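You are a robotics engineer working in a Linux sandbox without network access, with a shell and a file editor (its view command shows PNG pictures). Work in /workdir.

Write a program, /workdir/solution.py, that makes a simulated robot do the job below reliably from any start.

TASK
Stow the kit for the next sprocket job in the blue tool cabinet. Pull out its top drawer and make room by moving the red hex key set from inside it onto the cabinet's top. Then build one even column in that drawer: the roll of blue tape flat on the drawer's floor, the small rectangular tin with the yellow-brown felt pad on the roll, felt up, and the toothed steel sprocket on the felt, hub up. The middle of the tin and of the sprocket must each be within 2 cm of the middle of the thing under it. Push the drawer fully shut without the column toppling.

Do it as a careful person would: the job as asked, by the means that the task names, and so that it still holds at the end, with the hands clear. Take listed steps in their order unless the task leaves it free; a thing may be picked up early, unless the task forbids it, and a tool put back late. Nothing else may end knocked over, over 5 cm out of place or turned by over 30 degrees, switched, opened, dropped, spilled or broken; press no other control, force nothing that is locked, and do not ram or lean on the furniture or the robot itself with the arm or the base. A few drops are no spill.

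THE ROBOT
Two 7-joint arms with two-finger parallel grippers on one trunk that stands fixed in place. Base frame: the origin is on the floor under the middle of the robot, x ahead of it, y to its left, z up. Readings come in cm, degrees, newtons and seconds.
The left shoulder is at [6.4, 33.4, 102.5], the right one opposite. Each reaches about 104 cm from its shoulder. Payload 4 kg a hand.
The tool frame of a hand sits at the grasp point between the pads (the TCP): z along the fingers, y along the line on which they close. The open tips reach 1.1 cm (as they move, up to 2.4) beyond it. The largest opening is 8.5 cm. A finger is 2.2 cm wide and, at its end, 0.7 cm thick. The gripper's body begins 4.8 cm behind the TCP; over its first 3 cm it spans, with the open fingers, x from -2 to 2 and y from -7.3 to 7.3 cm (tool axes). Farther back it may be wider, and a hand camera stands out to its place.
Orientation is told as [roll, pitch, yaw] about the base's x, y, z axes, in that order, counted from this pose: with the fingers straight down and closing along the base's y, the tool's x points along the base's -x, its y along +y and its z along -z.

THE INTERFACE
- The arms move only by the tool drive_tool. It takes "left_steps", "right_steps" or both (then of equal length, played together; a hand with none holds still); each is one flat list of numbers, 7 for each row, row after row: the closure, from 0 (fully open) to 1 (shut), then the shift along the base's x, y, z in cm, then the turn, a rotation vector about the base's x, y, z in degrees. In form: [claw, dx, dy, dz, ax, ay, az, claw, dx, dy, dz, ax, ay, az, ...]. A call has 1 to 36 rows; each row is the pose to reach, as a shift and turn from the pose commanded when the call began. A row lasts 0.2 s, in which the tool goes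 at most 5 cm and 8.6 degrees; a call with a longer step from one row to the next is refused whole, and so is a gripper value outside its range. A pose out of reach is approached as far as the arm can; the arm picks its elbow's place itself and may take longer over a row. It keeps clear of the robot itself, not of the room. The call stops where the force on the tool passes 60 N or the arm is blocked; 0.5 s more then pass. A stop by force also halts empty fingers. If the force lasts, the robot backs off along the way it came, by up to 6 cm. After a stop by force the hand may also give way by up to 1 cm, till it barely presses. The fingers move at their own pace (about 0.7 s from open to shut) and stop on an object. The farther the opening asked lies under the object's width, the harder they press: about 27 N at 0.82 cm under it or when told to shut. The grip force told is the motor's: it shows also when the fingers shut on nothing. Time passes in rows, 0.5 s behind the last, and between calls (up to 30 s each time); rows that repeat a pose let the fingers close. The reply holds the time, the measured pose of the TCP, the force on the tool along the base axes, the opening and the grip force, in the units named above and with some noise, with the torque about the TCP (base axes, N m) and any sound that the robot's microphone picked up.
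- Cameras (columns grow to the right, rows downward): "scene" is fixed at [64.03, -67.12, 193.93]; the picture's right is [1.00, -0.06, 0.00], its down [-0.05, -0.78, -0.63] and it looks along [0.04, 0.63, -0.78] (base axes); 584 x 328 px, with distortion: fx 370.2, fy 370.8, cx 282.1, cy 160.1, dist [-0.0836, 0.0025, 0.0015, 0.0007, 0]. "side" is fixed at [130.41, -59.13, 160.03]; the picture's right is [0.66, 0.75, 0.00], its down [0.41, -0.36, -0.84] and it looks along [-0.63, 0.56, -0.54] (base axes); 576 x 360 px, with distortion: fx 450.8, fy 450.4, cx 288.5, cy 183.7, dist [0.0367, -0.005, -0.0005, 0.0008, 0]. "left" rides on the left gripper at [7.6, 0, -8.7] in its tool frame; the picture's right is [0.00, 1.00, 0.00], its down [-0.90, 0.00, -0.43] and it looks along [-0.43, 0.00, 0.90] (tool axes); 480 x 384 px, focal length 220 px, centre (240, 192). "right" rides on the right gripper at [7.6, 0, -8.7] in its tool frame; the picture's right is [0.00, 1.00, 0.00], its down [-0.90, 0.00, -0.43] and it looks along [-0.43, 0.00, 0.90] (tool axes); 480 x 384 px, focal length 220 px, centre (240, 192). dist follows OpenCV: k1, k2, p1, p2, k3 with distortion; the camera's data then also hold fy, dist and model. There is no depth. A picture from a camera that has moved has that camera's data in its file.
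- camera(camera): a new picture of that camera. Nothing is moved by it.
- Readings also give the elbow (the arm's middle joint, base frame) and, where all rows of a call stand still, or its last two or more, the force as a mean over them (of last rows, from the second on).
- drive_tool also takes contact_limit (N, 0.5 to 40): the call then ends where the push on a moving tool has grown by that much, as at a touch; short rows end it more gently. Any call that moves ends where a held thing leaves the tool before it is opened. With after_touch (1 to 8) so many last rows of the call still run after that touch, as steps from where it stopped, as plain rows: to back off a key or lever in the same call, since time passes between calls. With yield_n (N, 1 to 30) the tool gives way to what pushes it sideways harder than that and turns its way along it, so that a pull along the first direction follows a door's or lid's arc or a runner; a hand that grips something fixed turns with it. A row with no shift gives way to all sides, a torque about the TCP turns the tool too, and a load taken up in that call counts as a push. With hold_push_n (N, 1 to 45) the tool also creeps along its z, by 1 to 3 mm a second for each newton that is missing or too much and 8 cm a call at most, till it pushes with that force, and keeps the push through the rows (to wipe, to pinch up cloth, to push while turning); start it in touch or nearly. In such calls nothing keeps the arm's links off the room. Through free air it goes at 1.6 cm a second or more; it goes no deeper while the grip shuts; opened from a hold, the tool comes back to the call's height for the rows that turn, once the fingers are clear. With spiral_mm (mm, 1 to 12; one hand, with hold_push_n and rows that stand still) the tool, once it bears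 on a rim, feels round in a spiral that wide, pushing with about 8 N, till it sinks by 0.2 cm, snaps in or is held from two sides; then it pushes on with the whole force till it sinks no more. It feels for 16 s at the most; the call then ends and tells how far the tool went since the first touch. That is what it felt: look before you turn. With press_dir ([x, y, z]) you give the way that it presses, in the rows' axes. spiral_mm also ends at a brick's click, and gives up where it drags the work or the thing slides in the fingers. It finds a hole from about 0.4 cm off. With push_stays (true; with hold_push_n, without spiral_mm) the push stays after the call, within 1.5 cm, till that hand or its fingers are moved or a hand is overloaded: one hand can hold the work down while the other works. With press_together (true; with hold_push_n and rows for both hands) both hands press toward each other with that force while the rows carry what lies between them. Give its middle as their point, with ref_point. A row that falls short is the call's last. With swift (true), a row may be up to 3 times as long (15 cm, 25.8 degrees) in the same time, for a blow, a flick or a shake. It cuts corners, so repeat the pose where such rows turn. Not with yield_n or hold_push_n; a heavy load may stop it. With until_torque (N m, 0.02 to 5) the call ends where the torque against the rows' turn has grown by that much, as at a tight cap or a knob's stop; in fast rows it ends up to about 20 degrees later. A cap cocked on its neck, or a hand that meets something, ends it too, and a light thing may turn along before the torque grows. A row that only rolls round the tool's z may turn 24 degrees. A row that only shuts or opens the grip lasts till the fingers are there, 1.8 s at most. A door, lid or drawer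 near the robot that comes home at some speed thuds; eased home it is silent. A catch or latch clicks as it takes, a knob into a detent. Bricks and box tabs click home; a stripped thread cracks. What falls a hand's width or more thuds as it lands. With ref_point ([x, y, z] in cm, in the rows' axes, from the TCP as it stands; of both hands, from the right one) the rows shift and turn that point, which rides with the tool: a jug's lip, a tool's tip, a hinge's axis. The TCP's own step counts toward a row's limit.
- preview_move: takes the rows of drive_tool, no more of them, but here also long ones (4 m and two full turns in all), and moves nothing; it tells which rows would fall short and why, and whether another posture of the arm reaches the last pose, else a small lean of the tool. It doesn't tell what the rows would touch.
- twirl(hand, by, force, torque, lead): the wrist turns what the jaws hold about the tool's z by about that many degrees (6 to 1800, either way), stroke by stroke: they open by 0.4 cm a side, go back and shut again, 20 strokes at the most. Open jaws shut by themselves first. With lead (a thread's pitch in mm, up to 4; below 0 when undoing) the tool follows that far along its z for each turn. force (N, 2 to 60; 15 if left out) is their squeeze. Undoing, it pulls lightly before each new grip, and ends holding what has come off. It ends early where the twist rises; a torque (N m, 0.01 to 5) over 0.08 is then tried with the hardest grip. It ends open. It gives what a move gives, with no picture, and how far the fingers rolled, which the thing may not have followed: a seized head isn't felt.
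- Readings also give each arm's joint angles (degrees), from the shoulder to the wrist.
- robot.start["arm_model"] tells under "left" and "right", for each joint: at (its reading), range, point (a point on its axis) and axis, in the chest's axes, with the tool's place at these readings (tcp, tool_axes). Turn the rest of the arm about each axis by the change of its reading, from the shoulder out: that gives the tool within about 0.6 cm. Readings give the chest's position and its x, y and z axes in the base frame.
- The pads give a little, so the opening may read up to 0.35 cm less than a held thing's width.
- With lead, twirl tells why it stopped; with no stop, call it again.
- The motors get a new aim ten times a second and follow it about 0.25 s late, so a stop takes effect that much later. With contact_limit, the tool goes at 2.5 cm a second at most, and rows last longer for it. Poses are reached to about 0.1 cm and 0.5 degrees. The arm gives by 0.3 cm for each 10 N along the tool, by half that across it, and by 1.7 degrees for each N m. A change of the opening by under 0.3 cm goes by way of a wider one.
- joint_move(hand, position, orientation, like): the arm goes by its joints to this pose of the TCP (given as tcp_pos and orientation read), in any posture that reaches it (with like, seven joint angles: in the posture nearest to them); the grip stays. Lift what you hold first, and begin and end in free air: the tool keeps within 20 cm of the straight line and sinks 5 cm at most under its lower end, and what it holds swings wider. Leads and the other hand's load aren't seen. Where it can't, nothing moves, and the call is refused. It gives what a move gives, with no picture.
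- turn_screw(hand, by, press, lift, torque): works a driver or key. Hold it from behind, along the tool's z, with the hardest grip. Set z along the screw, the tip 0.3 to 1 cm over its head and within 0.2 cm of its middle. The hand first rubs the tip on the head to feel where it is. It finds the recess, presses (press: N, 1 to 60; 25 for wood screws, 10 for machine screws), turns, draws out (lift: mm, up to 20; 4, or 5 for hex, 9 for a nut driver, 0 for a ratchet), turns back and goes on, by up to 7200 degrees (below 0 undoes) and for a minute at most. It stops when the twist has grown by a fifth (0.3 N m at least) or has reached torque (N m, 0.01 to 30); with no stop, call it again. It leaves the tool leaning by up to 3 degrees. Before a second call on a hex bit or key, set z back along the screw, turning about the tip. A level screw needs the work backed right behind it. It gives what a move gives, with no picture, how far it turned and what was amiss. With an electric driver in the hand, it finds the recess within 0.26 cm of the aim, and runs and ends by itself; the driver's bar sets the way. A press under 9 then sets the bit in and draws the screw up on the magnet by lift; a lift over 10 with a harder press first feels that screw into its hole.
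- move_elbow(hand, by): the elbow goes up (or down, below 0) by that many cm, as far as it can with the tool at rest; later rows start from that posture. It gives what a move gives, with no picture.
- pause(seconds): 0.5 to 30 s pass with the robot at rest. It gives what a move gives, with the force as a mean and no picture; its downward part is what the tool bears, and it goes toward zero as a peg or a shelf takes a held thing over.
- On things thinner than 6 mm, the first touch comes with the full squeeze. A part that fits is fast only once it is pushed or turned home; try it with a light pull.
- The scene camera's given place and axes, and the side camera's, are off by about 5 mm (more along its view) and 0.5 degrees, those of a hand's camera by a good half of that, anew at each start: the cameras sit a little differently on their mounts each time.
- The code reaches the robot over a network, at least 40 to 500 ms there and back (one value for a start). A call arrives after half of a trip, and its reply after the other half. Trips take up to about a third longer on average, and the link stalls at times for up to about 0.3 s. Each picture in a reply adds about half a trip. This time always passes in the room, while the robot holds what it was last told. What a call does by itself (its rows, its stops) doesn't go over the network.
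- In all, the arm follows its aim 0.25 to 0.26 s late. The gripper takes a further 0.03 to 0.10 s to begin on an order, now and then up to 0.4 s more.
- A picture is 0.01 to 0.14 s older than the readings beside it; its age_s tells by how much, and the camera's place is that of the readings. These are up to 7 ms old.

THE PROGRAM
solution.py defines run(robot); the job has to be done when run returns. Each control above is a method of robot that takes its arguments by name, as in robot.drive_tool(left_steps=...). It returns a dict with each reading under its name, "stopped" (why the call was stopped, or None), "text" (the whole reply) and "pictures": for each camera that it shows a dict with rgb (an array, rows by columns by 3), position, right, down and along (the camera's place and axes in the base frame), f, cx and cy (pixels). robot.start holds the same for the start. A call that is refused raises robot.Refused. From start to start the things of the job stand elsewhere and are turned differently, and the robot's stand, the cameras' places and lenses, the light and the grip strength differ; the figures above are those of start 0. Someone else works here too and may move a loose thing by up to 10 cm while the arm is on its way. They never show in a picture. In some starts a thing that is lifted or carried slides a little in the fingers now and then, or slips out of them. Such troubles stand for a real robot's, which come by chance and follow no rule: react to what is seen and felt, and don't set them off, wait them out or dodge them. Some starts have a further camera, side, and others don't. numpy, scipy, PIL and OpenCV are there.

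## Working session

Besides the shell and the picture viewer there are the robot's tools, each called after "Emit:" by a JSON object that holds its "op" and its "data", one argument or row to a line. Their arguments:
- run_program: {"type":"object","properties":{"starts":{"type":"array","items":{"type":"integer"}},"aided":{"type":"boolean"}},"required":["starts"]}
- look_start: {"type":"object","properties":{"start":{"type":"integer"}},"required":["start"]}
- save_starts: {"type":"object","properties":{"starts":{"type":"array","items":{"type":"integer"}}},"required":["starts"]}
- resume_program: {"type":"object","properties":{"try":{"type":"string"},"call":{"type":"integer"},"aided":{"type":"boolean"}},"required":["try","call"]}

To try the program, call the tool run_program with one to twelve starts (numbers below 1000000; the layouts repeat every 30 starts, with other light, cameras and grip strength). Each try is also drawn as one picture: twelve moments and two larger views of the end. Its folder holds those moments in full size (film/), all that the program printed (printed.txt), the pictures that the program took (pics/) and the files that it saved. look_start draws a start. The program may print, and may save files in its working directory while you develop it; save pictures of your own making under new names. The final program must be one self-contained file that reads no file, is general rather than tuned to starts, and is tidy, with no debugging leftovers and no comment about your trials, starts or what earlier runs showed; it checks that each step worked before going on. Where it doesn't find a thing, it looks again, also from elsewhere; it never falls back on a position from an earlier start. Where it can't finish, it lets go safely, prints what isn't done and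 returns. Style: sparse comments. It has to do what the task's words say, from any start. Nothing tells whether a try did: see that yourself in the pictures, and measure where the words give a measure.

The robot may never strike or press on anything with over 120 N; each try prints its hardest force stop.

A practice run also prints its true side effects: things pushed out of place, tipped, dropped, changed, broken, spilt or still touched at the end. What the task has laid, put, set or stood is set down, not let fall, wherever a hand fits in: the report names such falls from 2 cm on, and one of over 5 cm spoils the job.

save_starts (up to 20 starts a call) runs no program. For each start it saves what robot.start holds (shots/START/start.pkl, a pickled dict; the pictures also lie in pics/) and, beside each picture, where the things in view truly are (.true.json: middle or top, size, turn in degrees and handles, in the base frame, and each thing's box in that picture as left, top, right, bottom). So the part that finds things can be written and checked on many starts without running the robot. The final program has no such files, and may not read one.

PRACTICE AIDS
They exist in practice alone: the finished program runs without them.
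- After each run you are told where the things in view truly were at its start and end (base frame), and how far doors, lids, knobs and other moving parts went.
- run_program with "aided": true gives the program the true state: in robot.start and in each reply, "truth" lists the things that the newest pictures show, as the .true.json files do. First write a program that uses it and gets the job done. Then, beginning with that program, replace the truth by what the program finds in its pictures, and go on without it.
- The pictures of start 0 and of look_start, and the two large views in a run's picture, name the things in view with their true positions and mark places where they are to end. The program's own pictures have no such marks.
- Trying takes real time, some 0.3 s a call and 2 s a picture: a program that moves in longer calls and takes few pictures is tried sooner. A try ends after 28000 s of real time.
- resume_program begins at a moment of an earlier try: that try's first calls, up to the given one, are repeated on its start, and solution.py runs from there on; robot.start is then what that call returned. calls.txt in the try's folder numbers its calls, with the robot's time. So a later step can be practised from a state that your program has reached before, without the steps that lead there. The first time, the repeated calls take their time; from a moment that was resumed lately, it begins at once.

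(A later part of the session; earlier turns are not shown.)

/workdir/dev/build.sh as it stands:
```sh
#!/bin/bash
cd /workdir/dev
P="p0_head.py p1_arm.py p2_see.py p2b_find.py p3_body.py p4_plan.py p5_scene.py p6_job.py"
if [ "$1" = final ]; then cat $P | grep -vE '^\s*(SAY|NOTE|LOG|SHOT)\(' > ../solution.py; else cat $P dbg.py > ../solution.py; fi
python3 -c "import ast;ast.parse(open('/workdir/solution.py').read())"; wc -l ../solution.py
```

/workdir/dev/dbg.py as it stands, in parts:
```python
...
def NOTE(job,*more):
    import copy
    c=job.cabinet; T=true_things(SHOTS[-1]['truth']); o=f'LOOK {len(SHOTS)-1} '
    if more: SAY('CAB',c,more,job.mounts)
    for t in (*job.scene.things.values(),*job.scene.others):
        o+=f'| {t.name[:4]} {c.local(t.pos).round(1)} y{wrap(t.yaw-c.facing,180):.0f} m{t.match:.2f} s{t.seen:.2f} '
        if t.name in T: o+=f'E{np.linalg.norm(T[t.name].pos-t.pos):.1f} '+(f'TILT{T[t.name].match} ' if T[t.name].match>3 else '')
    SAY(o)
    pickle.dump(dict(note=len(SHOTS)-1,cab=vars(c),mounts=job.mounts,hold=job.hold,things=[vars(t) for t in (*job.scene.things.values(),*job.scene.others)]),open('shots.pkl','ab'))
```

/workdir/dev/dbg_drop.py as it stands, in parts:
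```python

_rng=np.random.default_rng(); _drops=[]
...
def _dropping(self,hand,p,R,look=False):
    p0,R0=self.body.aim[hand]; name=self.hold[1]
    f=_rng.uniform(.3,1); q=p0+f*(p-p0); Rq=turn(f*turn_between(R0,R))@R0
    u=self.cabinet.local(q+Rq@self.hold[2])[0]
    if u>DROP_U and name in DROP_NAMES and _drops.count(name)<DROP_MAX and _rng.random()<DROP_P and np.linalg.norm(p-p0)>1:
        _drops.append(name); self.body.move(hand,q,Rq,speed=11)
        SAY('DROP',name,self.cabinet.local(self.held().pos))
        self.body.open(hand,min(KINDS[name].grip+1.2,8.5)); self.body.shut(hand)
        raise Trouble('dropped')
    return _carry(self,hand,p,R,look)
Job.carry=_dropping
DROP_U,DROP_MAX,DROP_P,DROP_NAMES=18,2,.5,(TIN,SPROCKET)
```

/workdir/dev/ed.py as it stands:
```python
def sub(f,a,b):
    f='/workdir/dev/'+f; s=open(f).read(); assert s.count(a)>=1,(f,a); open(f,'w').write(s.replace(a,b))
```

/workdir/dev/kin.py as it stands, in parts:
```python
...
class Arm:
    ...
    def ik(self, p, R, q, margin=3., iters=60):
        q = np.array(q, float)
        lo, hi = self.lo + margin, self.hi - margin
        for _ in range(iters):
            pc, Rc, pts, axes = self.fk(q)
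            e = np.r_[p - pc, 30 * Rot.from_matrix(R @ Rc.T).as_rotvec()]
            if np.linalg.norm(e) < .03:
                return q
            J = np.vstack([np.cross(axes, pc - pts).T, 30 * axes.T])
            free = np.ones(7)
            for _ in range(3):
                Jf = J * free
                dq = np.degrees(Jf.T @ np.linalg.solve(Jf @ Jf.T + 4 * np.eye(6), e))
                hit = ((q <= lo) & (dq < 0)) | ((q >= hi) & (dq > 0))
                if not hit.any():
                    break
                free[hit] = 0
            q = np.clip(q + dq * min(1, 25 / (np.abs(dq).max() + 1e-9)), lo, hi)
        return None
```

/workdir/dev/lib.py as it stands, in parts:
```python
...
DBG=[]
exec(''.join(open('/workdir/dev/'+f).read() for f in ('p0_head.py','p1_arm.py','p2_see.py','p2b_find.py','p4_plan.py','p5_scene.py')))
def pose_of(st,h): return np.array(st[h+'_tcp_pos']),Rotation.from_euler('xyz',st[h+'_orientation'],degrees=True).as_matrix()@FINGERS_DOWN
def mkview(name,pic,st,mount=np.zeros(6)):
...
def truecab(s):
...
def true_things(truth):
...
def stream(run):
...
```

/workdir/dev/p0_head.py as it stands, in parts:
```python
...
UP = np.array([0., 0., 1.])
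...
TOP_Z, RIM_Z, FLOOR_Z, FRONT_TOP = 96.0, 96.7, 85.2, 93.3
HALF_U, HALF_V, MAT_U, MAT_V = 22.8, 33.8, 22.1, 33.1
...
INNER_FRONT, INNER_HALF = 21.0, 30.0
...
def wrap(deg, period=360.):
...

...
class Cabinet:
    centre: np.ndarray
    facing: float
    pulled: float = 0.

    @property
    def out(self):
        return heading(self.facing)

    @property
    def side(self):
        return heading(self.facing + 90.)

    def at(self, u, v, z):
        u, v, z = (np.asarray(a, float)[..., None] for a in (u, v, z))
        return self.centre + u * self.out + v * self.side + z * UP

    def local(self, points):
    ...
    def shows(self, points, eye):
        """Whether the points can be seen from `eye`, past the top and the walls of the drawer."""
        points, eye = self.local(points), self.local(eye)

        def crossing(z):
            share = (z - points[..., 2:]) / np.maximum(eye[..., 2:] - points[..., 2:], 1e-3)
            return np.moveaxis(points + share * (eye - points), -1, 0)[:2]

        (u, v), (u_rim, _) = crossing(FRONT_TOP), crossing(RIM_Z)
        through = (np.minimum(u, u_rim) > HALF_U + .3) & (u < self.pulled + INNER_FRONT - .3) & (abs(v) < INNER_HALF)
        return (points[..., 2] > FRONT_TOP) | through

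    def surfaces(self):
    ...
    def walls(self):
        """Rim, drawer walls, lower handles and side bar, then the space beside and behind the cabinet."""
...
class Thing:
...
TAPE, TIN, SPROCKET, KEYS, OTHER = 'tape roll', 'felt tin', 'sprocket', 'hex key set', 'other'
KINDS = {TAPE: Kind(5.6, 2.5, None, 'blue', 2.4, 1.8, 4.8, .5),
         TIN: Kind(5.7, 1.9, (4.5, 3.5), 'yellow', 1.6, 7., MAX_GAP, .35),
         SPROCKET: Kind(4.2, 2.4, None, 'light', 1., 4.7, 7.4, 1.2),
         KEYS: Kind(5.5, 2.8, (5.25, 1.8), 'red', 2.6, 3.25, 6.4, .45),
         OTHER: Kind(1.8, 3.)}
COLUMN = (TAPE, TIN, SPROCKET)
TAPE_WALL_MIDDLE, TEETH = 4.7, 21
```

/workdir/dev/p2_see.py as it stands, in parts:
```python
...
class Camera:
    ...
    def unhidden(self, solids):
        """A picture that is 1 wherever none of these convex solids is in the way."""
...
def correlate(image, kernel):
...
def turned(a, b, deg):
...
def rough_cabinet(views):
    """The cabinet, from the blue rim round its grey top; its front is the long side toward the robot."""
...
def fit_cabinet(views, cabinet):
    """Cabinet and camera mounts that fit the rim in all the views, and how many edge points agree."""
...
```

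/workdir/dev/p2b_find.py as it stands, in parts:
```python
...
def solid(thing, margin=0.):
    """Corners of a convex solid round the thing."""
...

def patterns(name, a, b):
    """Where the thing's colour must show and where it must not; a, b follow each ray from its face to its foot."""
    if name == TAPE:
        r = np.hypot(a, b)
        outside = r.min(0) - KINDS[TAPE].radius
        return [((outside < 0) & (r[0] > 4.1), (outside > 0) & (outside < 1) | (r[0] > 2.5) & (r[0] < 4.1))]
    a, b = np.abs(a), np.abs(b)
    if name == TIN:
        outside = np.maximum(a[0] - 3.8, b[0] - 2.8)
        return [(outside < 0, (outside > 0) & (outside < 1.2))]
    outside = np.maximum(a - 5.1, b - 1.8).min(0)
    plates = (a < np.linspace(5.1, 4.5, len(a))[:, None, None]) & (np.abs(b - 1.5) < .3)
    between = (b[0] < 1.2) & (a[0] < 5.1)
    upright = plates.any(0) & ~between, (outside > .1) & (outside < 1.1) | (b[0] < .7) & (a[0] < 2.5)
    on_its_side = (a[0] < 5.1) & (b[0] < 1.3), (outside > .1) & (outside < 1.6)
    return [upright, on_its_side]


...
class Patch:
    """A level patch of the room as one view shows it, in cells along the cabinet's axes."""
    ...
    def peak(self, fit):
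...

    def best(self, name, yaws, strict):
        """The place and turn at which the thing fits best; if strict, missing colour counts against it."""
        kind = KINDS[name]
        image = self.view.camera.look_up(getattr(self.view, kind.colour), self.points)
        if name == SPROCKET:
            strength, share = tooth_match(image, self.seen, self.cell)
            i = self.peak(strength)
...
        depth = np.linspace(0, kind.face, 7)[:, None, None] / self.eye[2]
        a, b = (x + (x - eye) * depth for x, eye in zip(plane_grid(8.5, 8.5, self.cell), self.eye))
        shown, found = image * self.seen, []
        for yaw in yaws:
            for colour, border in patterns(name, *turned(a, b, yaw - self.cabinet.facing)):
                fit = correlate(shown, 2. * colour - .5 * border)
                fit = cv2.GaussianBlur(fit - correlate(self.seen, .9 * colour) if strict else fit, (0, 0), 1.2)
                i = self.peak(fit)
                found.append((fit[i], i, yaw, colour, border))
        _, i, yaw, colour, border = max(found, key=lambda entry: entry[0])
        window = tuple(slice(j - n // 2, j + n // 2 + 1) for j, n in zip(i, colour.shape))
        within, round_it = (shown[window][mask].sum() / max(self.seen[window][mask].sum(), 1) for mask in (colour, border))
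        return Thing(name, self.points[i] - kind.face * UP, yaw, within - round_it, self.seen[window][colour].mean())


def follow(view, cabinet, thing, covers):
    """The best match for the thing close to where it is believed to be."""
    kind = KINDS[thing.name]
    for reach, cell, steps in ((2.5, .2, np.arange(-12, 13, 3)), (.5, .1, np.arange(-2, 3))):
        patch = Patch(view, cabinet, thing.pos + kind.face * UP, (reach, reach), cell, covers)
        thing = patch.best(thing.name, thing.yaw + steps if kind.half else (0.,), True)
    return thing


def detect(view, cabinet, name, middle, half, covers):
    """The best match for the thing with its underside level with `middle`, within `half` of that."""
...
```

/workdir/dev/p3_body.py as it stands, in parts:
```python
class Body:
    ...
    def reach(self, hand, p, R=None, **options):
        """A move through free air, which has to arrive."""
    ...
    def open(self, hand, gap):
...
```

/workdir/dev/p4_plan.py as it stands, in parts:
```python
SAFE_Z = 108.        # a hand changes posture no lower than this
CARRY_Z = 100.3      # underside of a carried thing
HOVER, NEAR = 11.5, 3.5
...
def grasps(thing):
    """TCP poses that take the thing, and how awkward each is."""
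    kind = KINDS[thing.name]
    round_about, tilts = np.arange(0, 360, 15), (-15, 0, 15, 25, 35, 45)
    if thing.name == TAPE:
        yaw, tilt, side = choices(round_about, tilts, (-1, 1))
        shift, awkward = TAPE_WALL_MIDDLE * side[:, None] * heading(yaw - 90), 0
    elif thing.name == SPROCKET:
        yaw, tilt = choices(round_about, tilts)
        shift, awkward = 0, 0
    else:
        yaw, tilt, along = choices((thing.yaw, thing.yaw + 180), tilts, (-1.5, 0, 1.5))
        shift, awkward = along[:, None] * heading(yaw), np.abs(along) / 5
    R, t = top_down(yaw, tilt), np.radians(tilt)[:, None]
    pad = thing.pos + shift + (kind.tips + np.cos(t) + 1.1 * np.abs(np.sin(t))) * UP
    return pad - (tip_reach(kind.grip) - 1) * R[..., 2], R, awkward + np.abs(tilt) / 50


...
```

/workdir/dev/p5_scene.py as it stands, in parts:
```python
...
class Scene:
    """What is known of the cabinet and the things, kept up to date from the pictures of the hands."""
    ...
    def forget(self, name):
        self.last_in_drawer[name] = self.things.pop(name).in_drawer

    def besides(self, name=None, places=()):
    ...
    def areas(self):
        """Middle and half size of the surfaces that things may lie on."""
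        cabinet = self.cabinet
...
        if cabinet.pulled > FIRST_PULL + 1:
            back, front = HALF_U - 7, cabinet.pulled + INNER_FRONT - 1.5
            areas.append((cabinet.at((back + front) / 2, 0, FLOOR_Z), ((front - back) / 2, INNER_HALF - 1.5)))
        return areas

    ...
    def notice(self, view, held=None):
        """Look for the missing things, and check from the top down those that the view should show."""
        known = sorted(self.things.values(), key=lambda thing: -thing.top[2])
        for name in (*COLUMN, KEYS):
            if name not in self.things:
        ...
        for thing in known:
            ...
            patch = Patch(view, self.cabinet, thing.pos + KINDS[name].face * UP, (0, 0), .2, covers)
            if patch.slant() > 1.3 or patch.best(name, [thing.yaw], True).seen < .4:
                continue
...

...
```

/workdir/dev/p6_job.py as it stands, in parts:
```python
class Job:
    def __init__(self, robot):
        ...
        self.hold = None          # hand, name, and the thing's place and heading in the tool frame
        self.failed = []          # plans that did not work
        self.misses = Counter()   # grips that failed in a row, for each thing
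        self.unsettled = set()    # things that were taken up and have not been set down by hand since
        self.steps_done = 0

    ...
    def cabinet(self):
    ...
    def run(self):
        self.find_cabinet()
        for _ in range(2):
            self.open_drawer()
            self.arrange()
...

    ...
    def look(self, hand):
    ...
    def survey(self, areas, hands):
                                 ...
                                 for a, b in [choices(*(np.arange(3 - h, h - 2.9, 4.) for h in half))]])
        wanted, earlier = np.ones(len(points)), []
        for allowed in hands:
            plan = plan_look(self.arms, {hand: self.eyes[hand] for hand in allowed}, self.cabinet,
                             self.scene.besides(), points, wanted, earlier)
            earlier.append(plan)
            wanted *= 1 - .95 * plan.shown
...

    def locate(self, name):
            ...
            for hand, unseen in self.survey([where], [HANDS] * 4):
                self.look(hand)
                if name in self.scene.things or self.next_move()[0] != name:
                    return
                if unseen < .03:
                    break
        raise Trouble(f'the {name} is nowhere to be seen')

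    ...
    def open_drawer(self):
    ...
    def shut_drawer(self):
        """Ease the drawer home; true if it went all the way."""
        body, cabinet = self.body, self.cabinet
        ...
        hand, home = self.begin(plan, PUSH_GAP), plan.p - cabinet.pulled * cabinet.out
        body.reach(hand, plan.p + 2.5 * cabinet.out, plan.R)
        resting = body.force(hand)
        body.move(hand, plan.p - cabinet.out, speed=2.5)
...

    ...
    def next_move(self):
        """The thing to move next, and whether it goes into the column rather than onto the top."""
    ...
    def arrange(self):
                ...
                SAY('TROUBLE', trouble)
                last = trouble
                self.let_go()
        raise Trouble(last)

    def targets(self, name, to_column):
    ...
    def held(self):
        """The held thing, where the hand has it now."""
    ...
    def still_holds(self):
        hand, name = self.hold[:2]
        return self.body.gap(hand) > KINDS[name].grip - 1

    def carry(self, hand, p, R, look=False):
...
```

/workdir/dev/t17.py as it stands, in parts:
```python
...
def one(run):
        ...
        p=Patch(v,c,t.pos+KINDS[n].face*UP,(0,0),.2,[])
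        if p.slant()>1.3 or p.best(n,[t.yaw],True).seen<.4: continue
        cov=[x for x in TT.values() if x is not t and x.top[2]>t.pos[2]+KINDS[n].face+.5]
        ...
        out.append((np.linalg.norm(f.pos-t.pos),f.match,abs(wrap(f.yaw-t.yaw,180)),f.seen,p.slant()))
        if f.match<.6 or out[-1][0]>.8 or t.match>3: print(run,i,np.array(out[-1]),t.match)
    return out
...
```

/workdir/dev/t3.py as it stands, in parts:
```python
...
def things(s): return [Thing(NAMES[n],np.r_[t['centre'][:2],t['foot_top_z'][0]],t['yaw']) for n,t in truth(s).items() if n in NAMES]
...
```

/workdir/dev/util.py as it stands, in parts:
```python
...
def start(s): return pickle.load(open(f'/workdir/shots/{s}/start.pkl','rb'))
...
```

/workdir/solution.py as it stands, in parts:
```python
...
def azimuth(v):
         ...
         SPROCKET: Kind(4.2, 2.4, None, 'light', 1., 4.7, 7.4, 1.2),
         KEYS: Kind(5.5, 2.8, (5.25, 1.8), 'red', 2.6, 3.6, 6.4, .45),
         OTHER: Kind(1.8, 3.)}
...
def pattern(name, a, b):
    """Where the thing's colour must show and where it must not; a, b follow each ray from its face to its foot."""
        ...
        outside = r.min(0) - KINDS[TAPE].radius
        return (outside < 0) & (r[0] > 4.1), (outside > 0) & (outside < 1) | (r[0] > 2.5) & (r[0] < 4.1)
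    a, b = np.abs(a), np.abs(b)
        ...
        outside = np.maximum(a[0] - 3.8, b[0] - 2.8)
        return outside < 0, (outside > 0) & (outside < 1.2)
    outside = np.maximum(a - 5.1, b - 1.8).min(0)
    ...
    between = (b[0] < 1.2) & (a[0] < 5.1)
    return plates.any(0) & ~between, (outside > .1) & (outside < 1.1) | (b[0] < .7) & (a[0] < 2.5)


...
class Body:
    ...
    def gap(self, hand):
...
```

```bash
cd /workdir/dev && python3 - <<'EOF'
from ed import sub
sub('p2b_find.py','def patterns(name, a, b):','def pattern(thing, a, b):')
sub('p2b_find.py',"return [((outside < 0) & (r[0] > 4.1), (outside > 0) & (outside < 1) | (r[0] > 2.5) & (r[0] < 4.1))]","return (outside < 0) & (r[0] > 4.1), (outside > 0) & (outside < 1) | (r[0] > 2.5) & (r[0] < 4.1)")
sub('p2b_find.py',"return [(outside < 0, (outside > 0) & (outside < 1.2))]","return outside < 0, (outside > 0) & (outside < 1.2)")
sub('p2b_find.py',"    if name == TAPE:\n        r = np","    if thing.name == TAPE:\n        r = np")
sub('p2b_find.py',"    if name == TIN:\n","    if thing.name == TIN:\n")
sub('p2b_find.py',"""    plates = (a <""","""    if thing.on_side:
        return (a[0] < 5.1) & (b[0] < 1.3), (outside > .1) & (outside < 1.6)
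    plates = (a <""")
sub('p2b_find.py',"""    upright = plates.any(0) & ~between, (outside > .1) & (outside < 1.1) | (b[0] < .7) & (a[0] < 2.5)
    on_its_side = (a[0] < 5.1) & (b[0] < 1.3), (outside > .1) & (outside < 1.6)
    return [upright, on_its_side]
""","""    return plates.any(0) & ~between, (outside > .1) & (outside < 1.1) | (b[0] < .7) & (a[0] < 2.5)
""")
sub('p2b_find.py',"""            for colour, border in patterns(name, *turned(a, b, yaw - self.cabinet.facing)):
                fit = correlate(shown, 2. * colour - .5 * border)
                fit = cv2.GaussianBlur(fit - correlate(self.seen, .9 * colour) if strict else fit, (0, 0), 1.2)
                i = self.peak(fit)
                found.append((fit[i], i, yaw, colour, border))
""","""            colour, border = pattern(thing, *turned(a, b, yaw - self.cabinet.facing))
            fit = correlate(shown, 2. * colour - .5 * border)
            fit = cv2.GaussianBlur(fit - correlate(self.seen, .9 * colour) if strict else fit, (0, 0), 1.2)
            i = self.peak(fit)
            found.append((fit[i], i, yaw, colour, border))
""")
sub('p2b_find.py',"""    def best(self, name, yaws, strict):""","""    def best(self, thing, yaws, strict):""")
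sub('p2b_find.py',"""        kind = KINDS[name]
        image = self""","""        kind = thing.kind
        image = self""")
sub('p2b_find.py',"        if name == SPROCKET:\n","        if thing.name == SPROCKET:\n")
sub('p2b_find.py',"return Thing(name, self.points[i] - kind.face * UP, 0., 8 * strength[i] / max(share[i], .6), share[i])",
"match = 8 * strength[i] / max(share[i], .6)\n            return replace(thing, pos=self.points[i] - kind.face * UP, match=match, seen=share[i])")
sub('p2b_find.py',"""        within, round_it = (shown[window][mask].sum() / max(self.seen[window][mask].sum(), 1) for mask in (colour, border))
        return Thing(name, self.points[i] - kind.face * UP, yaw, within - round_it, self.seen[window][colour].mean())
""","""        shown, seen = shown[window], self.seen[window]
        within, around = (shown[mask].sum() / max(seen[mask].sum(), 1) for mask in (colour, border))
        return replace(thing, pos=self.points[i] - kind.face * UP, yaw=yaw, match=within - around,
                       seen=seen[colour].mean())
""")
sub('p2b_find.py',"patch.best(thing.name, thing.yaw","patch.best(thing, thing.yaw")
sub('p2b_find.py',"""    kind = KINDS[name]
    patch = Patch(view, cabinet, middle + kind.face * UP, half, .2 if name == SPROCKET else .3, covers)
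    return follow(view, cabinet, patch.best(name, np.arange(0, 180, 10.) if kind.half else (0.,), False), covers)
""","""    finds = []
    for on_side in (False, True) if name == KEYS else (False,):
        thing = Thing(name, middle, on_side=on_side)
        patch = Patch(view, cabinet, middle + thing.kind.face * UP, half, .2 if name == SPROCKET else .3, covers)
        rough = patch.best(thing, np.arange(0, 180, 10.) if thing.kind.half else (0.,), False)
        finds.append(follow(view, cabinet, rough, covers))
    return max(finds, key=lambda thing: thing.match - .1 * thing.on_side)
""")
sub('p5_scene.py',"patch.best(name, [thing.yaw], True)","patch.best(thing, [thing.yaw], True)")
sub('p0_head.py',"'red', 2.6, 3.25,","'red', 2.6, 3.6,")
sub('p0_head.py',"""
    @property
    def top(self):
        return self.pos + KINDS[self.name].height * UP
""","""    on_side: bool = False

    @property
    def kind(self):
        return KEYS_ON_SIDE if self.on_side else KINDS[self.name]

    @property
    def top(self):
        return self.pos + self.kind.height * UP
""")
sub('p0_head.py',"COLUMN = (","KEYS_ON_SIDE = replace(KINDS[KEYS], height=3.6, half=(5.25, 1.4), face=3.6, grip=2.8, tips=1.)\nCOLUMN = (")
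import re
for f in ('p1_arm.py','p2b_find.py','p4_plan.py','p5_scene.py','p6_job.py'):
    s=open(f).read(); s=re.sub(r'KINDS\[(\w+)\.name\]',r'\1.kind',s); open(f,'w').write(s)
EOF
grep -n "KINDS" p*.py; sed -i 's/p.best(n,/p.best(t,/' t17.py t12.py; sed -i 's/print(run,i,np.array(out\[-1\]),t.match)/print(run,i,np.array(out[-1]),t.match,f.on_side,flush=True)/' t17.py;  time python3 t17.py '012*62' '009*' '010_start5[1-4]'
```

```text
p0_head.py:151:        return KEYS_ON_SIDE if self.on_side else KINDS[self.name]
p0_head.py:175:KINDS = {TAPE: Kind(5.6, 2.5, None, 'blue', 2.4, 1.8, 4.8, .5),
p0_head.py:180:KEYS_ON_SIDE = replace(KINDS[KEYS], height=3.6, half=(5.25, 1.4), face=3.6, grip=2.8, tips=1.)
p2b_find.py:21:        outside = r.min(0) - KINDS[TAPE].radius
p5_scene.py:25:        return [thing for thing in self.besides(name) if thing.top[2] > z + KINDS[name].face + .5]
p5_scene.py:50:            patch = Patch(view, self.cabinet, thing.pos + KINDS[name].face * UP, (0, 0), .2, covers)
p5_scene.py:67:            heights = np.cumsum([KINDS[below].height for below in COLUMN[:COLUMN.index(name)]])
p6_job.py:322:        self.scene.things[name] = Thing(name, p + R @ offset, azimuth(R @ along) if KINDS[name].half else 0.)
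p6_job.py:327:        return self.body.gap(hand) > KINDS[name].grip - 1
p6_job.py:381:        body.open(hand, KINDS[name].gap)
p6_job.py:395:            body.open(hand, KINDS[name].gap)
012_start62 6 [0.17 0.95 2.   1.   0.24] 90 True
012_start62 9 [ 2.16  0.85 29.    0.7   0.71] 90 True
012_start62 10 [0.17 0.95 0.   1.   0.34] 90 True
012_start62 11 [0.3  0.93 2.   1.   0.26] 90 True
012_start62 12 [0.1  0.93 2.   1.   0.26] 90 True
012_start62 13 [0.34 0.95 2.   1.   0.24] 90 True
012_start62 16 [ 1.05  0.89 17.    0.73  0.71] 90 True
012_start62 17 [0.23 0.94 0.   1.   0.26] 90 True
012_start62 18 [0.1  0.93 2.   1.   0.26] 90 True
012_start62 19 [0.3  0.95 2.   1.   0.24] 90 True
009_start37 14 [ 0.77  0.28 35.    0.92  0.96] 0 False
012_start62 22 [ 2.16  0.85 29.    0.71  0.71] 90 True
82
[[ 0.03  0.06  0.1   0.21  0.4   1.47  2.16]
 [ 0.28  0.79  0.84  0.91  0.96  0.96  0.97]
 [ 0.    0.    0.    0.    2.   29.   35.  ]
 [ 0.46  0.55  0.78  1.    1.    1.    1.  ]
 [ 0.13  0.2   0.26  0.39  0.8   1.    1.14]]
real	0m19.029s
user	0m29.731s
sys	0m2.365s
```

```bash
cd /workdir/dev && python3 - <<'EOF'
from ed import sub
sub('p6_job.py',"""        self.scene.things[name] = Thing(name, p + R @ offset, azimuth(R @ along) if KINDS[name].half else 0.)
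        return self.scene.things[name]
""","""        thing = self.scene.things[name]
        self.scene.things[name] = replace(thing, pos=p + R @ offset, yaw=azimuth(R @ along) if thing.kind.half else 0.)
        return self.scene.things[name]
""")
sub('p6_job.py',"""        hand, name = self.hold[:2]
        return self.body.gap(hand) > KINDS[name].grip - 1
""","""        return self.body.gap(self.hold[0]) > self.held().kind.grip - 1
""")
sub('p6_job.py',"""                last = trouble
""","""                last = trouble
                if not self.hold:
                    self.scene.forget(name)
""")
sub('p5_scene.py',"""        self.last_in_drawer[name] = self.things.pop(name).in_drawer
""","""        if name in self.things:
            self.last_in_drawer[name] = self.things.pop(name).in_drawer
""")
sub('p6_job.py',"wanted, earlier = np.ones(len(points)), []","wanted = np.ones(len(points))")
sub('p6_job.py',"""points, wanted, earlier)
            earlier.append(plan)""","""points, wanted, self.viewpoints)
            self.viewpoints.append(plan)""")
sub('p6_job.py',"""        self.failed = []   ""","""        self.viewpoints = []      # plans of the looks so far
        self.failed = []   """)
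sub('p6_job.py',"body, name, kind = self.body, planned.name, planned.kind","body, name, kind = self.body, planned.name, planned.kind")
sub('dbg.py',"if t.name in T:","if t.name in T and not (job.hold and job.hold[1]==t.name and 0):")
sub('dbg_drop.py',"DROP_U,DROP_MAX,DROP_P,DROP_NAMES=18,2,.5,(TIN,SPROCKET)","DROP_U,DROP_MAX,DROP_P,DROP_NAMES=14,3,.55,(KEYS,TAPE)")
sub('dbg_drop.py',"f=_rng.uniform(.3,1)","f=_rng.uniform(.9,1) if p[2]>p0[2]+5 else _rng.uniform(.2,1)")
EOF
grep -n "def unmoved" -A6 p6_job.py; ./build.sh; cat dbg_drop.py >> ../solution.py
cat > lg.sh <<'EOF'
python3 /workdir/dev/lg.py "$@" | sed -E 's/L[0-9]+ hex :E0\.[0-9]; //g; s/ hex :E0\.[0-9]//g; s/stopped in row [0-9]+ \([a-z ]+\): //g; s/; the commanded pose is now the measured one//g; s/L[0-9]+ [a-z ]+:TILT(90|180); //g; s/ TROUBLE dropped//g; s/<heard: thud> ?//g' | grep -v '^L[12] ' | uniq -c | sed 's/^ *1 //' | cut -c1-${W:-380}
EOF
chmod +x lg.sh
```

```text
249:    def unmoved(self, thing):
250-        """The thing as just seen, provided it still lies about where it did."""
251-        now = self.scene.things.get(thing.name)
252-        if now and np.linalg.norm(now.pos - thing.pos) < 1.2 and abs(wrap(now.yaw - thing.yaw, 180)) < 7:
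253-            return now
254-
255-    def drag(self, thing):
1534 ../solution.py
```

Emit:
{"op": "run_program", "data": {
  "starts": [64,67,68,69,70,71],
  "aided": true
}}

```text
start 64: the program ran to its end; ended at 558 s after 230 calls; force stops 0; side effects: none; picture: runs/013_start64/film.png
truly, at the start (base frame, cm): top tool cabinet drawer middle [53.1, -17.8, 87.2], slid to 0.0 (shut 0.0, open 37.5); tool cabinet top top [60.1, -24.7, 96.0], turned -135.0 degrees; masking tape middle [56.8, -35.7, 97.2], turned -156.0 degrees; oiled felt pad middle [38.6, -33.2, 96.9], turned 140.0 degrees; timing sprocket middle [69.2, -23.5, 97.2], turned -147.0 degrees; socket middle [47.3, -51.7, 97.4], turned -135.0 degrees; second tool cabinet drawer middle [53.1, -17.8, 77.9], slid to 0.0 (shut 0.0, open 37.5)
truly, at the end (base frame, cm): top tool cabinet drawer middle [53.1, -17.8, 87.2], slid to -0.0 (shut 0.0, open 37.5); hex key set middle [48.1, -20.0, 97.4], turned 42.0 degrees; tool cabinet top top [60.1, -24.7, 96.0], turned -135.0 degrees; masking tape middle [55.7, -20.1, 86.5], turned -157.0 degrees; oiled felt pad middle [55.6, -20.0, 88.7], turned 140.0 degrees; timing sprocket middle [55.6, -20.2, 90.8], turned -148.0 degrees
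truly, parts that move: top tool cabinet drawer slides from 0 (shut) to 375 (open) mm: 0 at the start, 0 to 328.8 on the way, -0 at the end; second tool cabinet drawer slides from 0 (shut) to 375 (open) mm: 0 at the start, 0 to 0 on the way, 0 at the end; third tool cabinet drawer slides from 0 (shut) to 375 (open) mm: 0 at the start, 0 to 0 on the way, 0 at the end; fourth tool cabinet drawer slides from 0 (shut) to 375 (open) mm: 0 at the start, 0 to 0 on the way, 0 at the end

start 67: the program ran to its end; ended at 511 s after 244 calls; force stops 0; side effects: hex key set was dropped, not set down; picture: runs/013_start67/film.png
truly, at the start (base frame, cm): top tool cabinet drawer middle [60.2, -17.8, 87.2], slid to 0.0 (shut 0.0, open 37.5); tool cabinet top top [67.2, -24.7, 96.0], turned -135.0 degrees; masking tape middle [55.6, -32.0, 97.2], turned 116.0 degrees; oiled felt pad middle [65.4, -7.3, 96.9], turned -65.0 degrees; timing sprocket middle [85.6, -10.5, 97.2], turned -29.0 degrees; socket middle [63.8, -42.3, 97.4], turned -135.0 degrees; second tool cabinet drawer middle [60.2, -17.8, 77.9], slid to 0.0 (shut 0.0, open 37.5)
truly, at the end (base frame, cm): top tool cabinet drawer middle [60.2, -17.8, 87.2], slid to -0.0 (shut 0.0, open 37.5); hex key set middle [56.8, -18.5, 97.4], turned 53.0 degrees; tool cabinet top top [67.2, -24.7, 96.0], turned -135.0 degrees; masking tape middle [61.0, -24.2, 86.5], turned 111.0 degrees; oiled felt pad middle [61.0, -24.2, 88.7], turned -105.0 degrees; timing sprocket middle [61.0, -24.3, 90.8], turned -49.0 degrees
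truly, parts that move: top tool cabinet drawer slides from 0 (shut) to 375 (open) mm: 0 at the start, 0 to 356.2 on the way, -0 at the end; second tool cabinet drawer slides from 0 (shut) to 375 (open) mm: 0 at the start, 0 to 0 on the way, 0 at the end; third tool cabinet drawer slides from 0 (shut) to 375 (open) mm: 0 at the start, 0 to 0 on the way, 0 at the end; fourth tool cabinet drawer slides from 0 (shut) to 375 (open) mm: 0 at the start, 0 to 0 on the way, 0 at the end

start 68: the program ran to its end; ended at 477 s after 197 calls; force stops 0; side effects: masking tape was dropped, not set down; picture: runs/013_start68/film.png
truly, at the start (base frame, cm): top tool cabinet drawer middle [60.2, -24.8, 87.2], slid to 0.0 (shut 0.0, open 37.5); tool cabinet top top [67.2, -31.8, 96.0], turned -135.0 degrees; masking tape middle [45.5, -48.6, 97.2], turned -22.0 degrees; oiled felt pad middle [73.3, -25.0, 96.9], turned -36.0 degrees; timing sprocket middle [75.0, -3.1, 97.2], turned -26.0 degrees
truly, at the end (base frame, cm): top tool cabinet drawer middle [60.2, -24.8, 87.2], slid to -0.0 (shut 0.0, open 37.5); hex key set middle [51.2, -31.4, 97.4], turned -44.0 degrees; tool cabinet top top [67.2, -31.8, 96.0], turned -135.0 degrees; masking tape middle [63.8, -28.2, 86.5], turned -14.0 degrees; oiled felt pad middle [63.9, -28.2, 88.7], turned -36.0 degrees; timing sprocket middle [63.9, -28.1, 90.8], turned -26.0 degrees
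truly, parts that move: top tool cabinet drawer slides from 0 (shut) to 375 (open) mm: 0 at the start, 0 to 357.6 on the way, -0 at the end; second tool cabinet drawer slides from 0 (shut) to 375 (open) mm: 0 at the start, 0 to 0 on the way, 0 at the end; third tool cabinet drawer slides from 0 (shut) to 375 (open) mm: 0 at the start, 0 to 0 on the way, 0 at the end; fourth tool cabinet drawer slides from 0 (shut) to 375 (open) mm: 0 at the start, 0 to 0 on the way, 0 at the end

start 69: the program ran to its end; ended at 579 s after 235 calls; force stops 0; side effects: none; picture: runs/013_start69/film.png
truly, at the start (base frame, cm): top tool cabinet drawer middle [70.1, 10.0, 87.2], slid to 0.0 (shut 0.0, open 37.5); tool cabinet top top [80.0, 10.0, 96.0], turned -90.0 degrees; masking tape middle [90.8, -6.0, 97.2], turned -1.0 degrees; oiled felt pad middle [71.4, -13.3, 96.9], turned -155.0 degrees; timing sprocket middle [77.7, 20.3, 97.2], turned -147.0 degrees
truly, at the end (base frame, cm): top tool cabinet drawer middle [70.1, 10.0, 87.2], slid to -0.0 (shut 0.0, open 37.5); hex key set middle [68.1, -13.1, 97.4], turned -7.0 degrees; tool cabinet top top [80.0, 10.0, 96.0], turned -90.0 degrees; masking tape middle [75.2, 0.1, 86.5], turned 87.0 degrees; oiled felt pad middle [75.0, -0.1, 88.7], turned -155.0 degrees; timing sprocket middle [75.0, -0.1, 90.8], turned -148.0 degrees
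truly, parts that move: top tool cabinet drawer slides from 0 (shut) to 375 (open) mm: 0 at the start, 0 to 359 on the way, -0 at the end; second tool cabinet drawer slides from 0 (shut) to 375 (open) mm: 0 at the start, 0 to 0 on the way, 0 at the end; third tool cabinet drawer slides from 0 (shut) to 375 (open) mm: 0 at the start, 0 to 0 on the way, 0 at the end; fourth tool cabinet drawer slides from 0 (shut) to 375 (open) mm: 0 at the start, 0 to 0 on the way, 0 at the end

start 70: the program ran to its end; ended at 506 s after 206 calls; force stops 0; side effects: none; picture: runs/013_start70/film.png
truly, at the start (base frame, cm): top tool cabinet drawer middle [60.2, -17.8, 87.2], slid to 0.0 (shut 0.0, open 37.5); tool cabinet top top [67.2, -24.7, 96.0], turned -135.0 degrees; masking tape middle [47.1, -41.0, 97.2], turned -109.0 degrees; oiled felt pad middle [71.9, -13.8, 96.9], turned -13.0 degrees; timing sprocket middle [70.1, 3.1, 97.2], turned 150.0 degrees
truly, at the end (base frame, cm): top tool cabinet drawer middle [60.2, -17.8, 87.2], slid to -0.0 (shut 0.0, open 37.5); hex key set middle [56.6, -18.3, 97.4], turned 179.0 degrees; tool cabinet top top [67.2, -24.7, 96.0], turned -135.0 degrees; masking tape middle [60.9, -23.9, 86.5], turned -103.0 degrees; oiled felt pad middle [60.8, -23.9, 88.7], turned -13.0 degrees; timing sprocket middle [60.9, -24.0, 90.8], turned 170.0 degrees
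truly, parts that move: top tool cabinet drawer slides from 0 (shut) to 375 (open) mm: 0 at the start, 0 to 359.2 on the way, -0 at the end; second tool cabinet drawer slides from 0 (shut) to 375 (open) mm: 0 at the start, 0 to 0 on the way, 0 at the end; third tool cabinet drawer slides from 0 (shut) to 375 (open) mm: 0 at the start, 0 to 0 on the way, 0 at the end; fourth tool cabinet drawer slides from 0 (shut) to 375 (open) mm: 0 at the start, 0 to 0 on the way, 0 at the end

start 71: the program ran to its end; ended at 662 s after 287 calls; force stops 0; side effects: none; picture: runs/013_start71/film.png
truly, at the start (base frame, cm): top tool cabinet drawer middle [53.1, -17.8, 87.2], slid to 0.0 (shut 0.0, open 37.5); tool cabinet top top [60.1, -24.7, 96.0], turned -135.0 degrees; masking tape middle [40.7, -35.1, 97.2], turned -106.0 degrees; oiled felt pad middle [60.2, -41.9, 96.9], turned -13.0 degrees; timing sprocket middle [62.6, -5.1, 97.2], turned 84.0 degrees; socket middle [59.1, -54.9, 97.4], turned -135.0 degrees; second tool cabinet drawer middle [53.1, -17.8, 77.9], slid to 0.0 (shut 0.0, open 37.5)
truly, at the end (base frame, cm): top tool cabinet drawer middle [53.1, -17.8, 87.2], slid to -0.0 (shut 0.0, open 37.5); hex key set middle [49.5, -18.7, 97.4], turned -132.0 degrees; tool cabinet top top [60.1, -24.7, 96.0], turned -135.0 degrees; masking tape middle [55.5, -20.4, 86.5], turned -106.0 degrees; oiled felt pad middle [55.8, -20.3, 88.7], turned -13.0 degrees; timing sprocket middle [55.9, -20.3, 90.8], turned 81.0 degrees
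truly, parts that move: top tool cabinet drawer slides from 0 (shut) to 375 (open) mm: 0 at the start, 0 to 327.3 on the way, -0 at the end; second tool cabinet drawer slides from 0 (shut) to 375 (open) mm: 0 at the start, 0 to 0 on the way, 0 at the end; third tool cabinet drawer slides from 0 (shut) to 375 (open) mm: 0 at the start, 0 to 0 on the way, 0 at the end; fourth tool cabinet drawer slides from 0 (shut) to 375 (open) mm: 0 at the start, 0 to 0 on the way, 0 at the end
```

```bash
cd /workdir/dev && ./lg.sh '013*'
```

```text
== 013_start64
 ('hex key set', False) L2 +hex [29.8, -1.8, 85.2]m0.56; 
 ('hex key set', False) DRAG L4 ~hex [29.7, -2.0, 85.2]>[37.6, 1.7, 85.2]; 
 ('hex key set', False) TAKE right 1.91 tilt 0.0 
     drive r t195.3 p[42.52, -11.51, 103.04] o[0.1, -0.1, -121.STOP the held thing left the tool heard: thud
 TROUBLE the hex key set did not arrive (the held thing left the tool) L7 ~hex [37.8, 1.3, 85.2]>[30.3, 2.1, 85.2]; 
 ('hex key set', False) DRAG L9 ~hex [30.2, 2.1, 85.2]>[38.0, 5.8, 85.2]; 
 ('hex key set', False) TAKE right 1.91 tilt 0.0 SET -0.02 
 ('tape roll', True) TAKE right 1.73 tilt 0.0 DROP tape roll [ 31.5   -0.29 100.3 ] 
 ('tape roll', True) TAKE left 1.98 tilt 0.0 DROP tape roll [ 39.86  -0.96 100.3 ] L20 ~tape[33.6, 4.1, 85.2]>[44.3, 5.2, 85.2]; 
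 ('tape roll', True) TAKE left 1.98 tilt 0.0 DROP tape roll [44.32  5.3  99.  ] L23 ~tape[44.3, 5.3, 85.2]>[43.2, -0.5, 85.2]; 
 ('tape roll', True) TAKE left 1.99 tilt 0.0 SET 0.01 
 ('felt tin', True) TAKE right 1.88 tilt 0.0 SET 0.05 
 ('sprocket', True) TAKE right 1.55 tilt 15.0 SET 0.04 <heard: click> shut True 0.2970324471608483
== 013_start67
 ('hex key set', False) L2 +hex [36.9, -2.7, 85.2]m0.83; 
 ('hex key set', False) TAKE right 1.92 tilt 0.0 DROP hex key set [37.25 -2.1  99.8 ] 
 ('hex key set', False) TAKE right 1.91 tilt 0.0 DROP hex key set [37.35 -2.3  99.4 ] 
 ('hex key set', False) TAKE right 1.91 tilt 0.0 DROP hex key set [ 37.55  -2.1  100.08] 
 ('hex key set', False) TAKE right 1.91 tilt 0.0 SET 0.02 
 ('tape roll', True) TAKE right 1.87 tilt 0.0 DROP tape roll [ 38.25   6.89 100.3 ] 
 ('tape roll', True) TAKE left 1.99 tilt 0.0 DROP tape roll [43.55  6.2  98.85] L23 ~tape[43.6, 6.2, 85.2]>[39.8, 6.5, 85.2]; 
 ('tape roll', True) TAKE left 1.99 tilt 0.0 DROP tape roll [39.65  6.6  99.06] L26 ~tape[39.7, 6.6, 85.2]>[37.2, 6.3, 85.2]; 
 ('tape roll', True) TAKE left 1.99 tilt 0.0 SET -0.02 
 ('felt tin', True) TAKE left 1.31 tilt 25.0 SET 0.06 
 ('sprocket', True) TAKE right 0.99 tilt 35.0 SET 0.04 <heard: click> shut True 0.23317235242630135
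== 013_start68
 ('hex key set', False) L3 +hex [-9.4, 33.5, 96.0]m0.66 hex :E50.1; 
 ('tape roll', True) TAKE right 1.85 tilt 0.0 L4 -hex ; DROP tape roll [ 39.92   0.95 100.3 ] L7 +hex [34.4, 11.4, 85.2]m0.84; 
 ('hex key set', False) TAKE right 1.93 tilt 0.0 SET 0.04 
 ('tape roll', True) TAKE left 1.99 tilt 0.0 DROP tape roll [ 43.43   2.69 100.3 ] 
 ('tape roll', True) TAKE left 1.98 tilt 0.0 DROP tape roll [ 38.4   2.5 100.3] 
 ('tape roll', True) TAKE left 1.99 tilt 0.0 SET 0.04 
 ('felt tin', True) TAKE right 1.36 tilt 25.0 SET 0.05 
 ('sprocket', True) TAKE right 1.25 tilt 25.0 SET 0.03 <heard: click> shut True 0.20612457192553105
== 013_start69
 ('hex key set', False) L3 +hex [-0.3, 33.4, 96.0]m0.98 hex :E41.9; 
 ('tape roll', True) TAKE right 0.65 tilt 45.0 L4 hex :E41.9; L5 hex :E41.9; L6 hex :E41.9; DROP tape roll [ 40.59  10.19 100.3 ] L7 hex :E41.9; 
 ('tape roll', True) TAKE left 2.0 tilt 0.0 L8 hex :E41.9; L9 hex :E41.9; DROP tape roll [ 44.79  12.2  100.3 ] L10 hex :E41.9 ~tape[41.4, 9.9, 85.2]>[44.0, 13.6, 85.2]; 
 ('tape roll', True) TAKE left 1.98 tilt 0.0 L11 hex :E41.9; L12 hex :E41.9; DROP tape roll [43.95 13.6  98.97] L13 hex :E41.9 ~tape[43.9, 13.6, 85.2]>[42.8, 14.9, 85.2]; 
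 ('tape roll', True) TAKE left 1.98 tilt 0.0 L14 hex :E41.9; L15 hex :E41.9; L16 hex :E41.9; L17 hex :E41.9; SET 0.01 L18 hex :E41.9; 
 ('felt tin', True) TAKE right 1.39 tilt 15.0 L19 -hex ; L21 felt:E1.3; L22 felt:E1.3; SET 1.05 L23 +hex [25.4, 1.9, 85.2]m0.93; 
 ('hex key set', False) DRAG L25 ~hex [25.1, 2.0, 85.2]>[31.6, -3.6, 85.2]; 
 ('hex key set', False) TAKE left 1.53 tilt 15.0 DROP hex key set [ 31.85  -3.7  100.07] 
 ('hex key set', False) TAKE left 1.56 tilt 15.0 L30 ~hex [32.1, -3.7, 85.2]>[37.8, -1.4, 85.2]; GONE 
 ('hex key set', False) TAKE right 1.17 tilt 15.0 SET -0.05 
 ('sprocket', True) TAKE left 1.35 tilt 25.0 SET 0.02 <heard: click> shut True 0.14129969918150198
== 013_start70
 ('tape roll', True) TAKE right 1.85 tilt 0.0 DROP tape roll [ 16.2   19.92 100.3 ] L5 ~tape[2.8, 25.8, 96.0]>[16.2, 18.7, 96.0]; 
 ('hex key set', False) TAKE right 1.91 tilt 0.0 DROP hex key set [37.15 13.4  99.74] 
 ('hex key set', False) TAKE right 1.91 tilt 0.0 SET 0.03 
 ('tape roll', True) TAKE right 1.91 tilt 0.0 DROP tape roll [16.   18.6  97.82] 
 ('tape roll', True) TAKE right 1.91 tilt 0.0 DROP tape roll [16.5  18.7  98.94] 
 ('tape roll', True) TAKE right 1.9 tilt 0.0 SET 0.01 
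 ('felt tin', True) TAKE right 1.29 tilt 25.0 SET 0.04 
 ('sprocket', True) TAKE left 1.31 tilt 25.0 SET 0.02 <heard: click> shut True 0.1315137066610831
== 013_start71
 ('hex key set', False) L3 +hex [29.9, 10.5, 85.2]m0.85; 
 ('hex key set', False) DRAG L5 ~hex [29.8, 10.7, 85.2]>[37.7, 14.2, 85.2]; 
 ('hex key set', False) TAKE right 1.87 tilt 0.0 
     drive r t199.1 p[23.7, -7.96, 102.98] o[0.1, -0.2, -123.9]STOP the held thing left the tool
 TROUBLE the hex key set did not arrive (the held thing left the tool) 
 ('hex key set', False) TAKE right 1.88 tilt 0.0 
     drive r t231.5 p[41.75, -17.04, 102.94] o[0.1, -0.2, -124.STOP the held thing left the tool heard: thud
 TROUBLE the hex key set did not arrive (the held thing left the tool) L11 hex :E29.4; 
 ('hex key set', False) TAKE right 1.33 tilt 0.0 L12 -hex ; GONE 
 ('hex key set', False) L13 +hex [-9.5, 33.7, 96.0]m0.65 hex :E43.0; 
 ('hex key set', False) TAKE right 1.85 tilt 0.0 L14 ~othe0[-19.2, 20.8, 96.0]>[-20.0, 22.1, 96.0] -hex ; GONE 
 ('hex key set', False) L18 +hex [24.8, 9.8, 85.2]m0.83; 
 ('hex key set', False) DRAG L20 ~hex [24.9, 10.1, 85.2]>[36.0, 15.4, 85.2]; 
 ('hex key set', False) TAKE right 1.81 tilt 0.0 DROP hex key set [ 36.04  15.2  100.07] 
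 ('hex key set', False) TAKE right 1.81 tilt 0.0 DROP hex key set [ 18.34   7.71 100.3 ] 
 ('hex key set', False) TAKE right 1.03 tilt 15.0 DROP hex key set [18.6   7.9  99.19] 
 ('hex key set', False) TAKE right 1.03 tilt 15.0 SET 0.42 
 ('tape roll', True) TAKE right 1.87 tilt 0.0 L36 ~tape[6.6, 21.2, 96.0]>[-2.7, 21.4, 96.0]; GONE 
 ('tape roll', True) TAKE right 1.84 tilt 0.0 L37 ~othe0[-20.0, 22.1, 96.0]>[-18.2, 21.2, 96.0]; SET 0.06 
 ('felt tin', True) TAKE right 1.72 tilt 0.0 L42 ~othe0[-18.2, 21.2, 96.0]>[-20.1, 21.6, 96.0]; SET -0.01 
 ('sprocket', True) TAKE right 1.6 tilt 15.0 
     drive r t574.2 p[62.41, -5.13, 103.77] o[-0.1, 15.1, 179.9STOP the held thing left the tool
 TROUBLE the sprocket did not arrive (the held thing left the tool) 
 ('sprocket', True) TAKE right 1.6 tilt 15.0 SET 0.11 <heard: click> shut True 0.22425239382912493
```

```bash
cd /workdir/dev && python3 - <<'EOF'
from ed import sub
sub('p0_head.py','''"""Whether the points can be seen from `eye`, past the top and the walls of the drawer."""''','''"""Whether the points are seen from `eye` against the cabinet, not hidden by its top or the drawer's walls."""''')
sub('p0_head.py',"""        (u, v), (u_rim, _) = crossing(FRONT_TOP), crossing(RIM_Z)
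        through = (np.minimum(u, u_rim) > HALF_U + .3) & (u < self.pulled + INNER_FRONT - .3) & (abs(v) < INNER_HALF)
        return (points[..., 2] > FRONT_TOP) | through
""","""        (u, v), (u_rim, v_rim) = crossing(FRONT_TOP), crossing(RIM_Z)
        through = (np.minimum(u, u_rim) > HALF_U + .3) & (u < self.pulled + INNER_FRONT - .3) & (abs(v) < INNER_HALF)
        over = (u_rim > -HALF_U) & (u_rim < self.pulled + HALF_U) & (abs(v_rim) < HALF_V)
        return np.where(points[..., 2] > FRONT_TOP, over, through)
""")
sub('p5_scene.py',"""        areas = [(cabinet.at(0, 0, TOP_Z), (MAT_U, MAT_V))]""","""        areas = [(cabinet.at(1, 0, TOP_Z), (MAT_U - .5, MAT_V - 1.5))]""")
sub('p6_job.py',"self.unsettled = set()    # things that were taken up and have not been set down by hand since","self.unsettled = {KEYS}   # things that have yet to be set down by hand")
EOF
cat > t13.py <<'EOF'
from lib import *
import multiprocessing as mp
# false positives: search with the true thing masked out
def one(run):
    fp=[]
    for i,r in enumerate(stream(run)):
        if i>14 and i%3: continue
        v=r['view'](); TT=true_things(r['truth']); c=r['cab']; sc=Scene(c)
        known={t.name:t for t in r['things'] if t.name!=OTHER}
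        for n in (TAPE,TIN,SPROCKET,KEYS):
            me=[x for x in (TT.get(n),known.get(n) if n!=KEYS else None) if x]
            v2=mkview(r['cam'],r['pic'],r['state']); v2.camera=v.camera
            v2.clear=v.clear*v.camera.unhidden([solid(t,1.) for t in me])
            for middle,half in sc.areas():
                f=detect(v2,c,n,middle,half,[])
                inside=(np.abs(c.local(f.pos)-c.local(middle))[:2]<np.add(half,1)).all()
                if inside and f.seen>.55:
                    fp.append((n,f.match))
                    if f.match>.4: print(run,i,n,c.local(f.pos),round(f.match,2),round(f.seen,2),f.on_side,n in TT,flush=True)
    return fp
runs=[g.split('/')[-1] for p in sys.argv[1:] for g in sorted(glob.glob('/workdir/runs/'+p))]
with mp.Pool(2) as P: x=sum(P.map(one,runs,1),[])
for k in (TAPE,TIN,SPROCKET,KEYS):
    y=[m for n,m in x if n==k]; print(k,len(y),np.percentile(y or [0],[50,90,98,100]))
EOF
time python3 t13.py '013*6[89]' '013*7[01]' '012*6[12]'
```

```text
013_start68 7 tape roll [ 20.2 -10.2  96. ] 0.44 0.56 False True
013_start68 10 sprocket [ 5.3  9.1 96. ] 0.47 0.67 False True
013_start71 2 sprocket [-17.1  23.8  96. ] 0.52 0.58 False True
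013_start70 11 felt tin [31.75 16.1  85.2 ] 0.51 0.56 False True
013_start71 27 sprocket [18.4  7.3 96. ] 0.41 1.0 False True
013_start71 30 sprocket [18.4  7.2 96. ] 0.42 1.0 False True
012_start61 7 sprocket [ 8.5  1.4 96. ] 0.43 0.79 False True
012_start61 8 sprocket [ 3.5  4.2 96. ] 0.42 0.57 False True
tape roll 93 [0.11 0.32 0.38 0.44]
felt tin 72 [0.1  0.2  0.21 0.51]
sprocket 147 [0.26 0.37 0.42 0.52]
hex key set 13 [0. 0. 0. 0.]
real	1m57.541s
user	3m30.838s
sys	0m10.862s
```

```bash
cd /workdir/dev && python3 - <<'EOF'
from ed import sub
sub('p4_plan.py',"CARRY_Z = 100.3 ","CARRY_Z = 100.7 ")
sub('p6_job.py',"""        body.reach(hand, plan.p + 2.5 * cabinet.out, plan.R)
""","""        self.look(hand)
        if self.next_move()[0]:
            return False
        body.reach(hand, plan.p + 2.5 * cabinet.out, plan.R)
""")
sub('p6_job.py',"""        for _ in range(2):
            self.open_drawer()""","""        for _ in range(3):
            self.open_drawer()""")
sub('p6_job.py','"""Ease the drawer home; true if it went all the way."""','"""Ease the drawer home after a last look at the column; true if it went all the way."""')
EOF
cat > t14.py <<'EOF'
from lib import *
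for s in range(30):
    d=start(s); views=[mkview(c,p,d) for c,p in d['pictures'].items() if c!='side']
    r=rough_cabinet(views); c,m,sup=fit_cabinet(views,r); T=truecab(s)
    print(s,np.linalg.norm(r.centre-T.centre).round(1),np.linalg.norm(c.centre-T.centre).round(2),round(wrap(c.facing-T.facing),1),sup,end=' | ')
print(np.ptp([start(s)['chest position'] for s in range(30)],axis=0))
EOF
python3 t14.py; ls ../runs/01*/pics | grep -c side; ls -d ../runs/01*/ | wc -l; ls ../runs/013_start64/pics | head -5; ./build.sh
```

```text
0 2.8 0.06 -0.3 186 | 1 0.8 0.47 -0.2 222 | 2 0.8 0.47 0.2 194 | 3 0.5 0.26 -0.4 204 | 4 0.7 0.45 -0.2 210 | 5 0.5 0.1 -0.1 178 | 6 0.4 0.22 0.1 186 | 7 0.9 0.47 -0.1 205 | 8 0.8 0.38 -0.0 217 | 9 1.0 0.27 -0.3 180 | 10 0.7 0.46 -0.4 177 | 11 0.9 0.56 -0.2 221 | 12 1.9 0.18 -0.2 215 | 13 0.3 0.1 -0.2 199 | 14 1.4 0.28 -0.2 196 | 15 0.9 0.14 -0.0 186 | 16 0.7 0.39 -0.1 192 | 17 0.7 0.66 -0.3 204 | 18 0.7 0.57 -0.1 198 | 19 0.9 0.38 -0.5 212 | 20 0.4 0.27 -0.2 202 | 21 0.7 0.07 -0.4 209 | 22 0.5 0.43 -0.2 213 | 23 1.1 0.27 -0.2 219 | 24 0.8 0.24 -0.1 229 | 25 1.4 0.32 -0.5 182 | 26 1.1 0.26 -0.1 202 | 27 0.5 0.26 -0.2 176 | 28 1.3 0.2 0.0 190 | 29 1.4 0.32 0.1 194 | [0.04 0.06 0.02]
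60
30
000_left.json
000_left.png
000_right.json
000_right.png
000_scene.json
1538 ../solution.py
```

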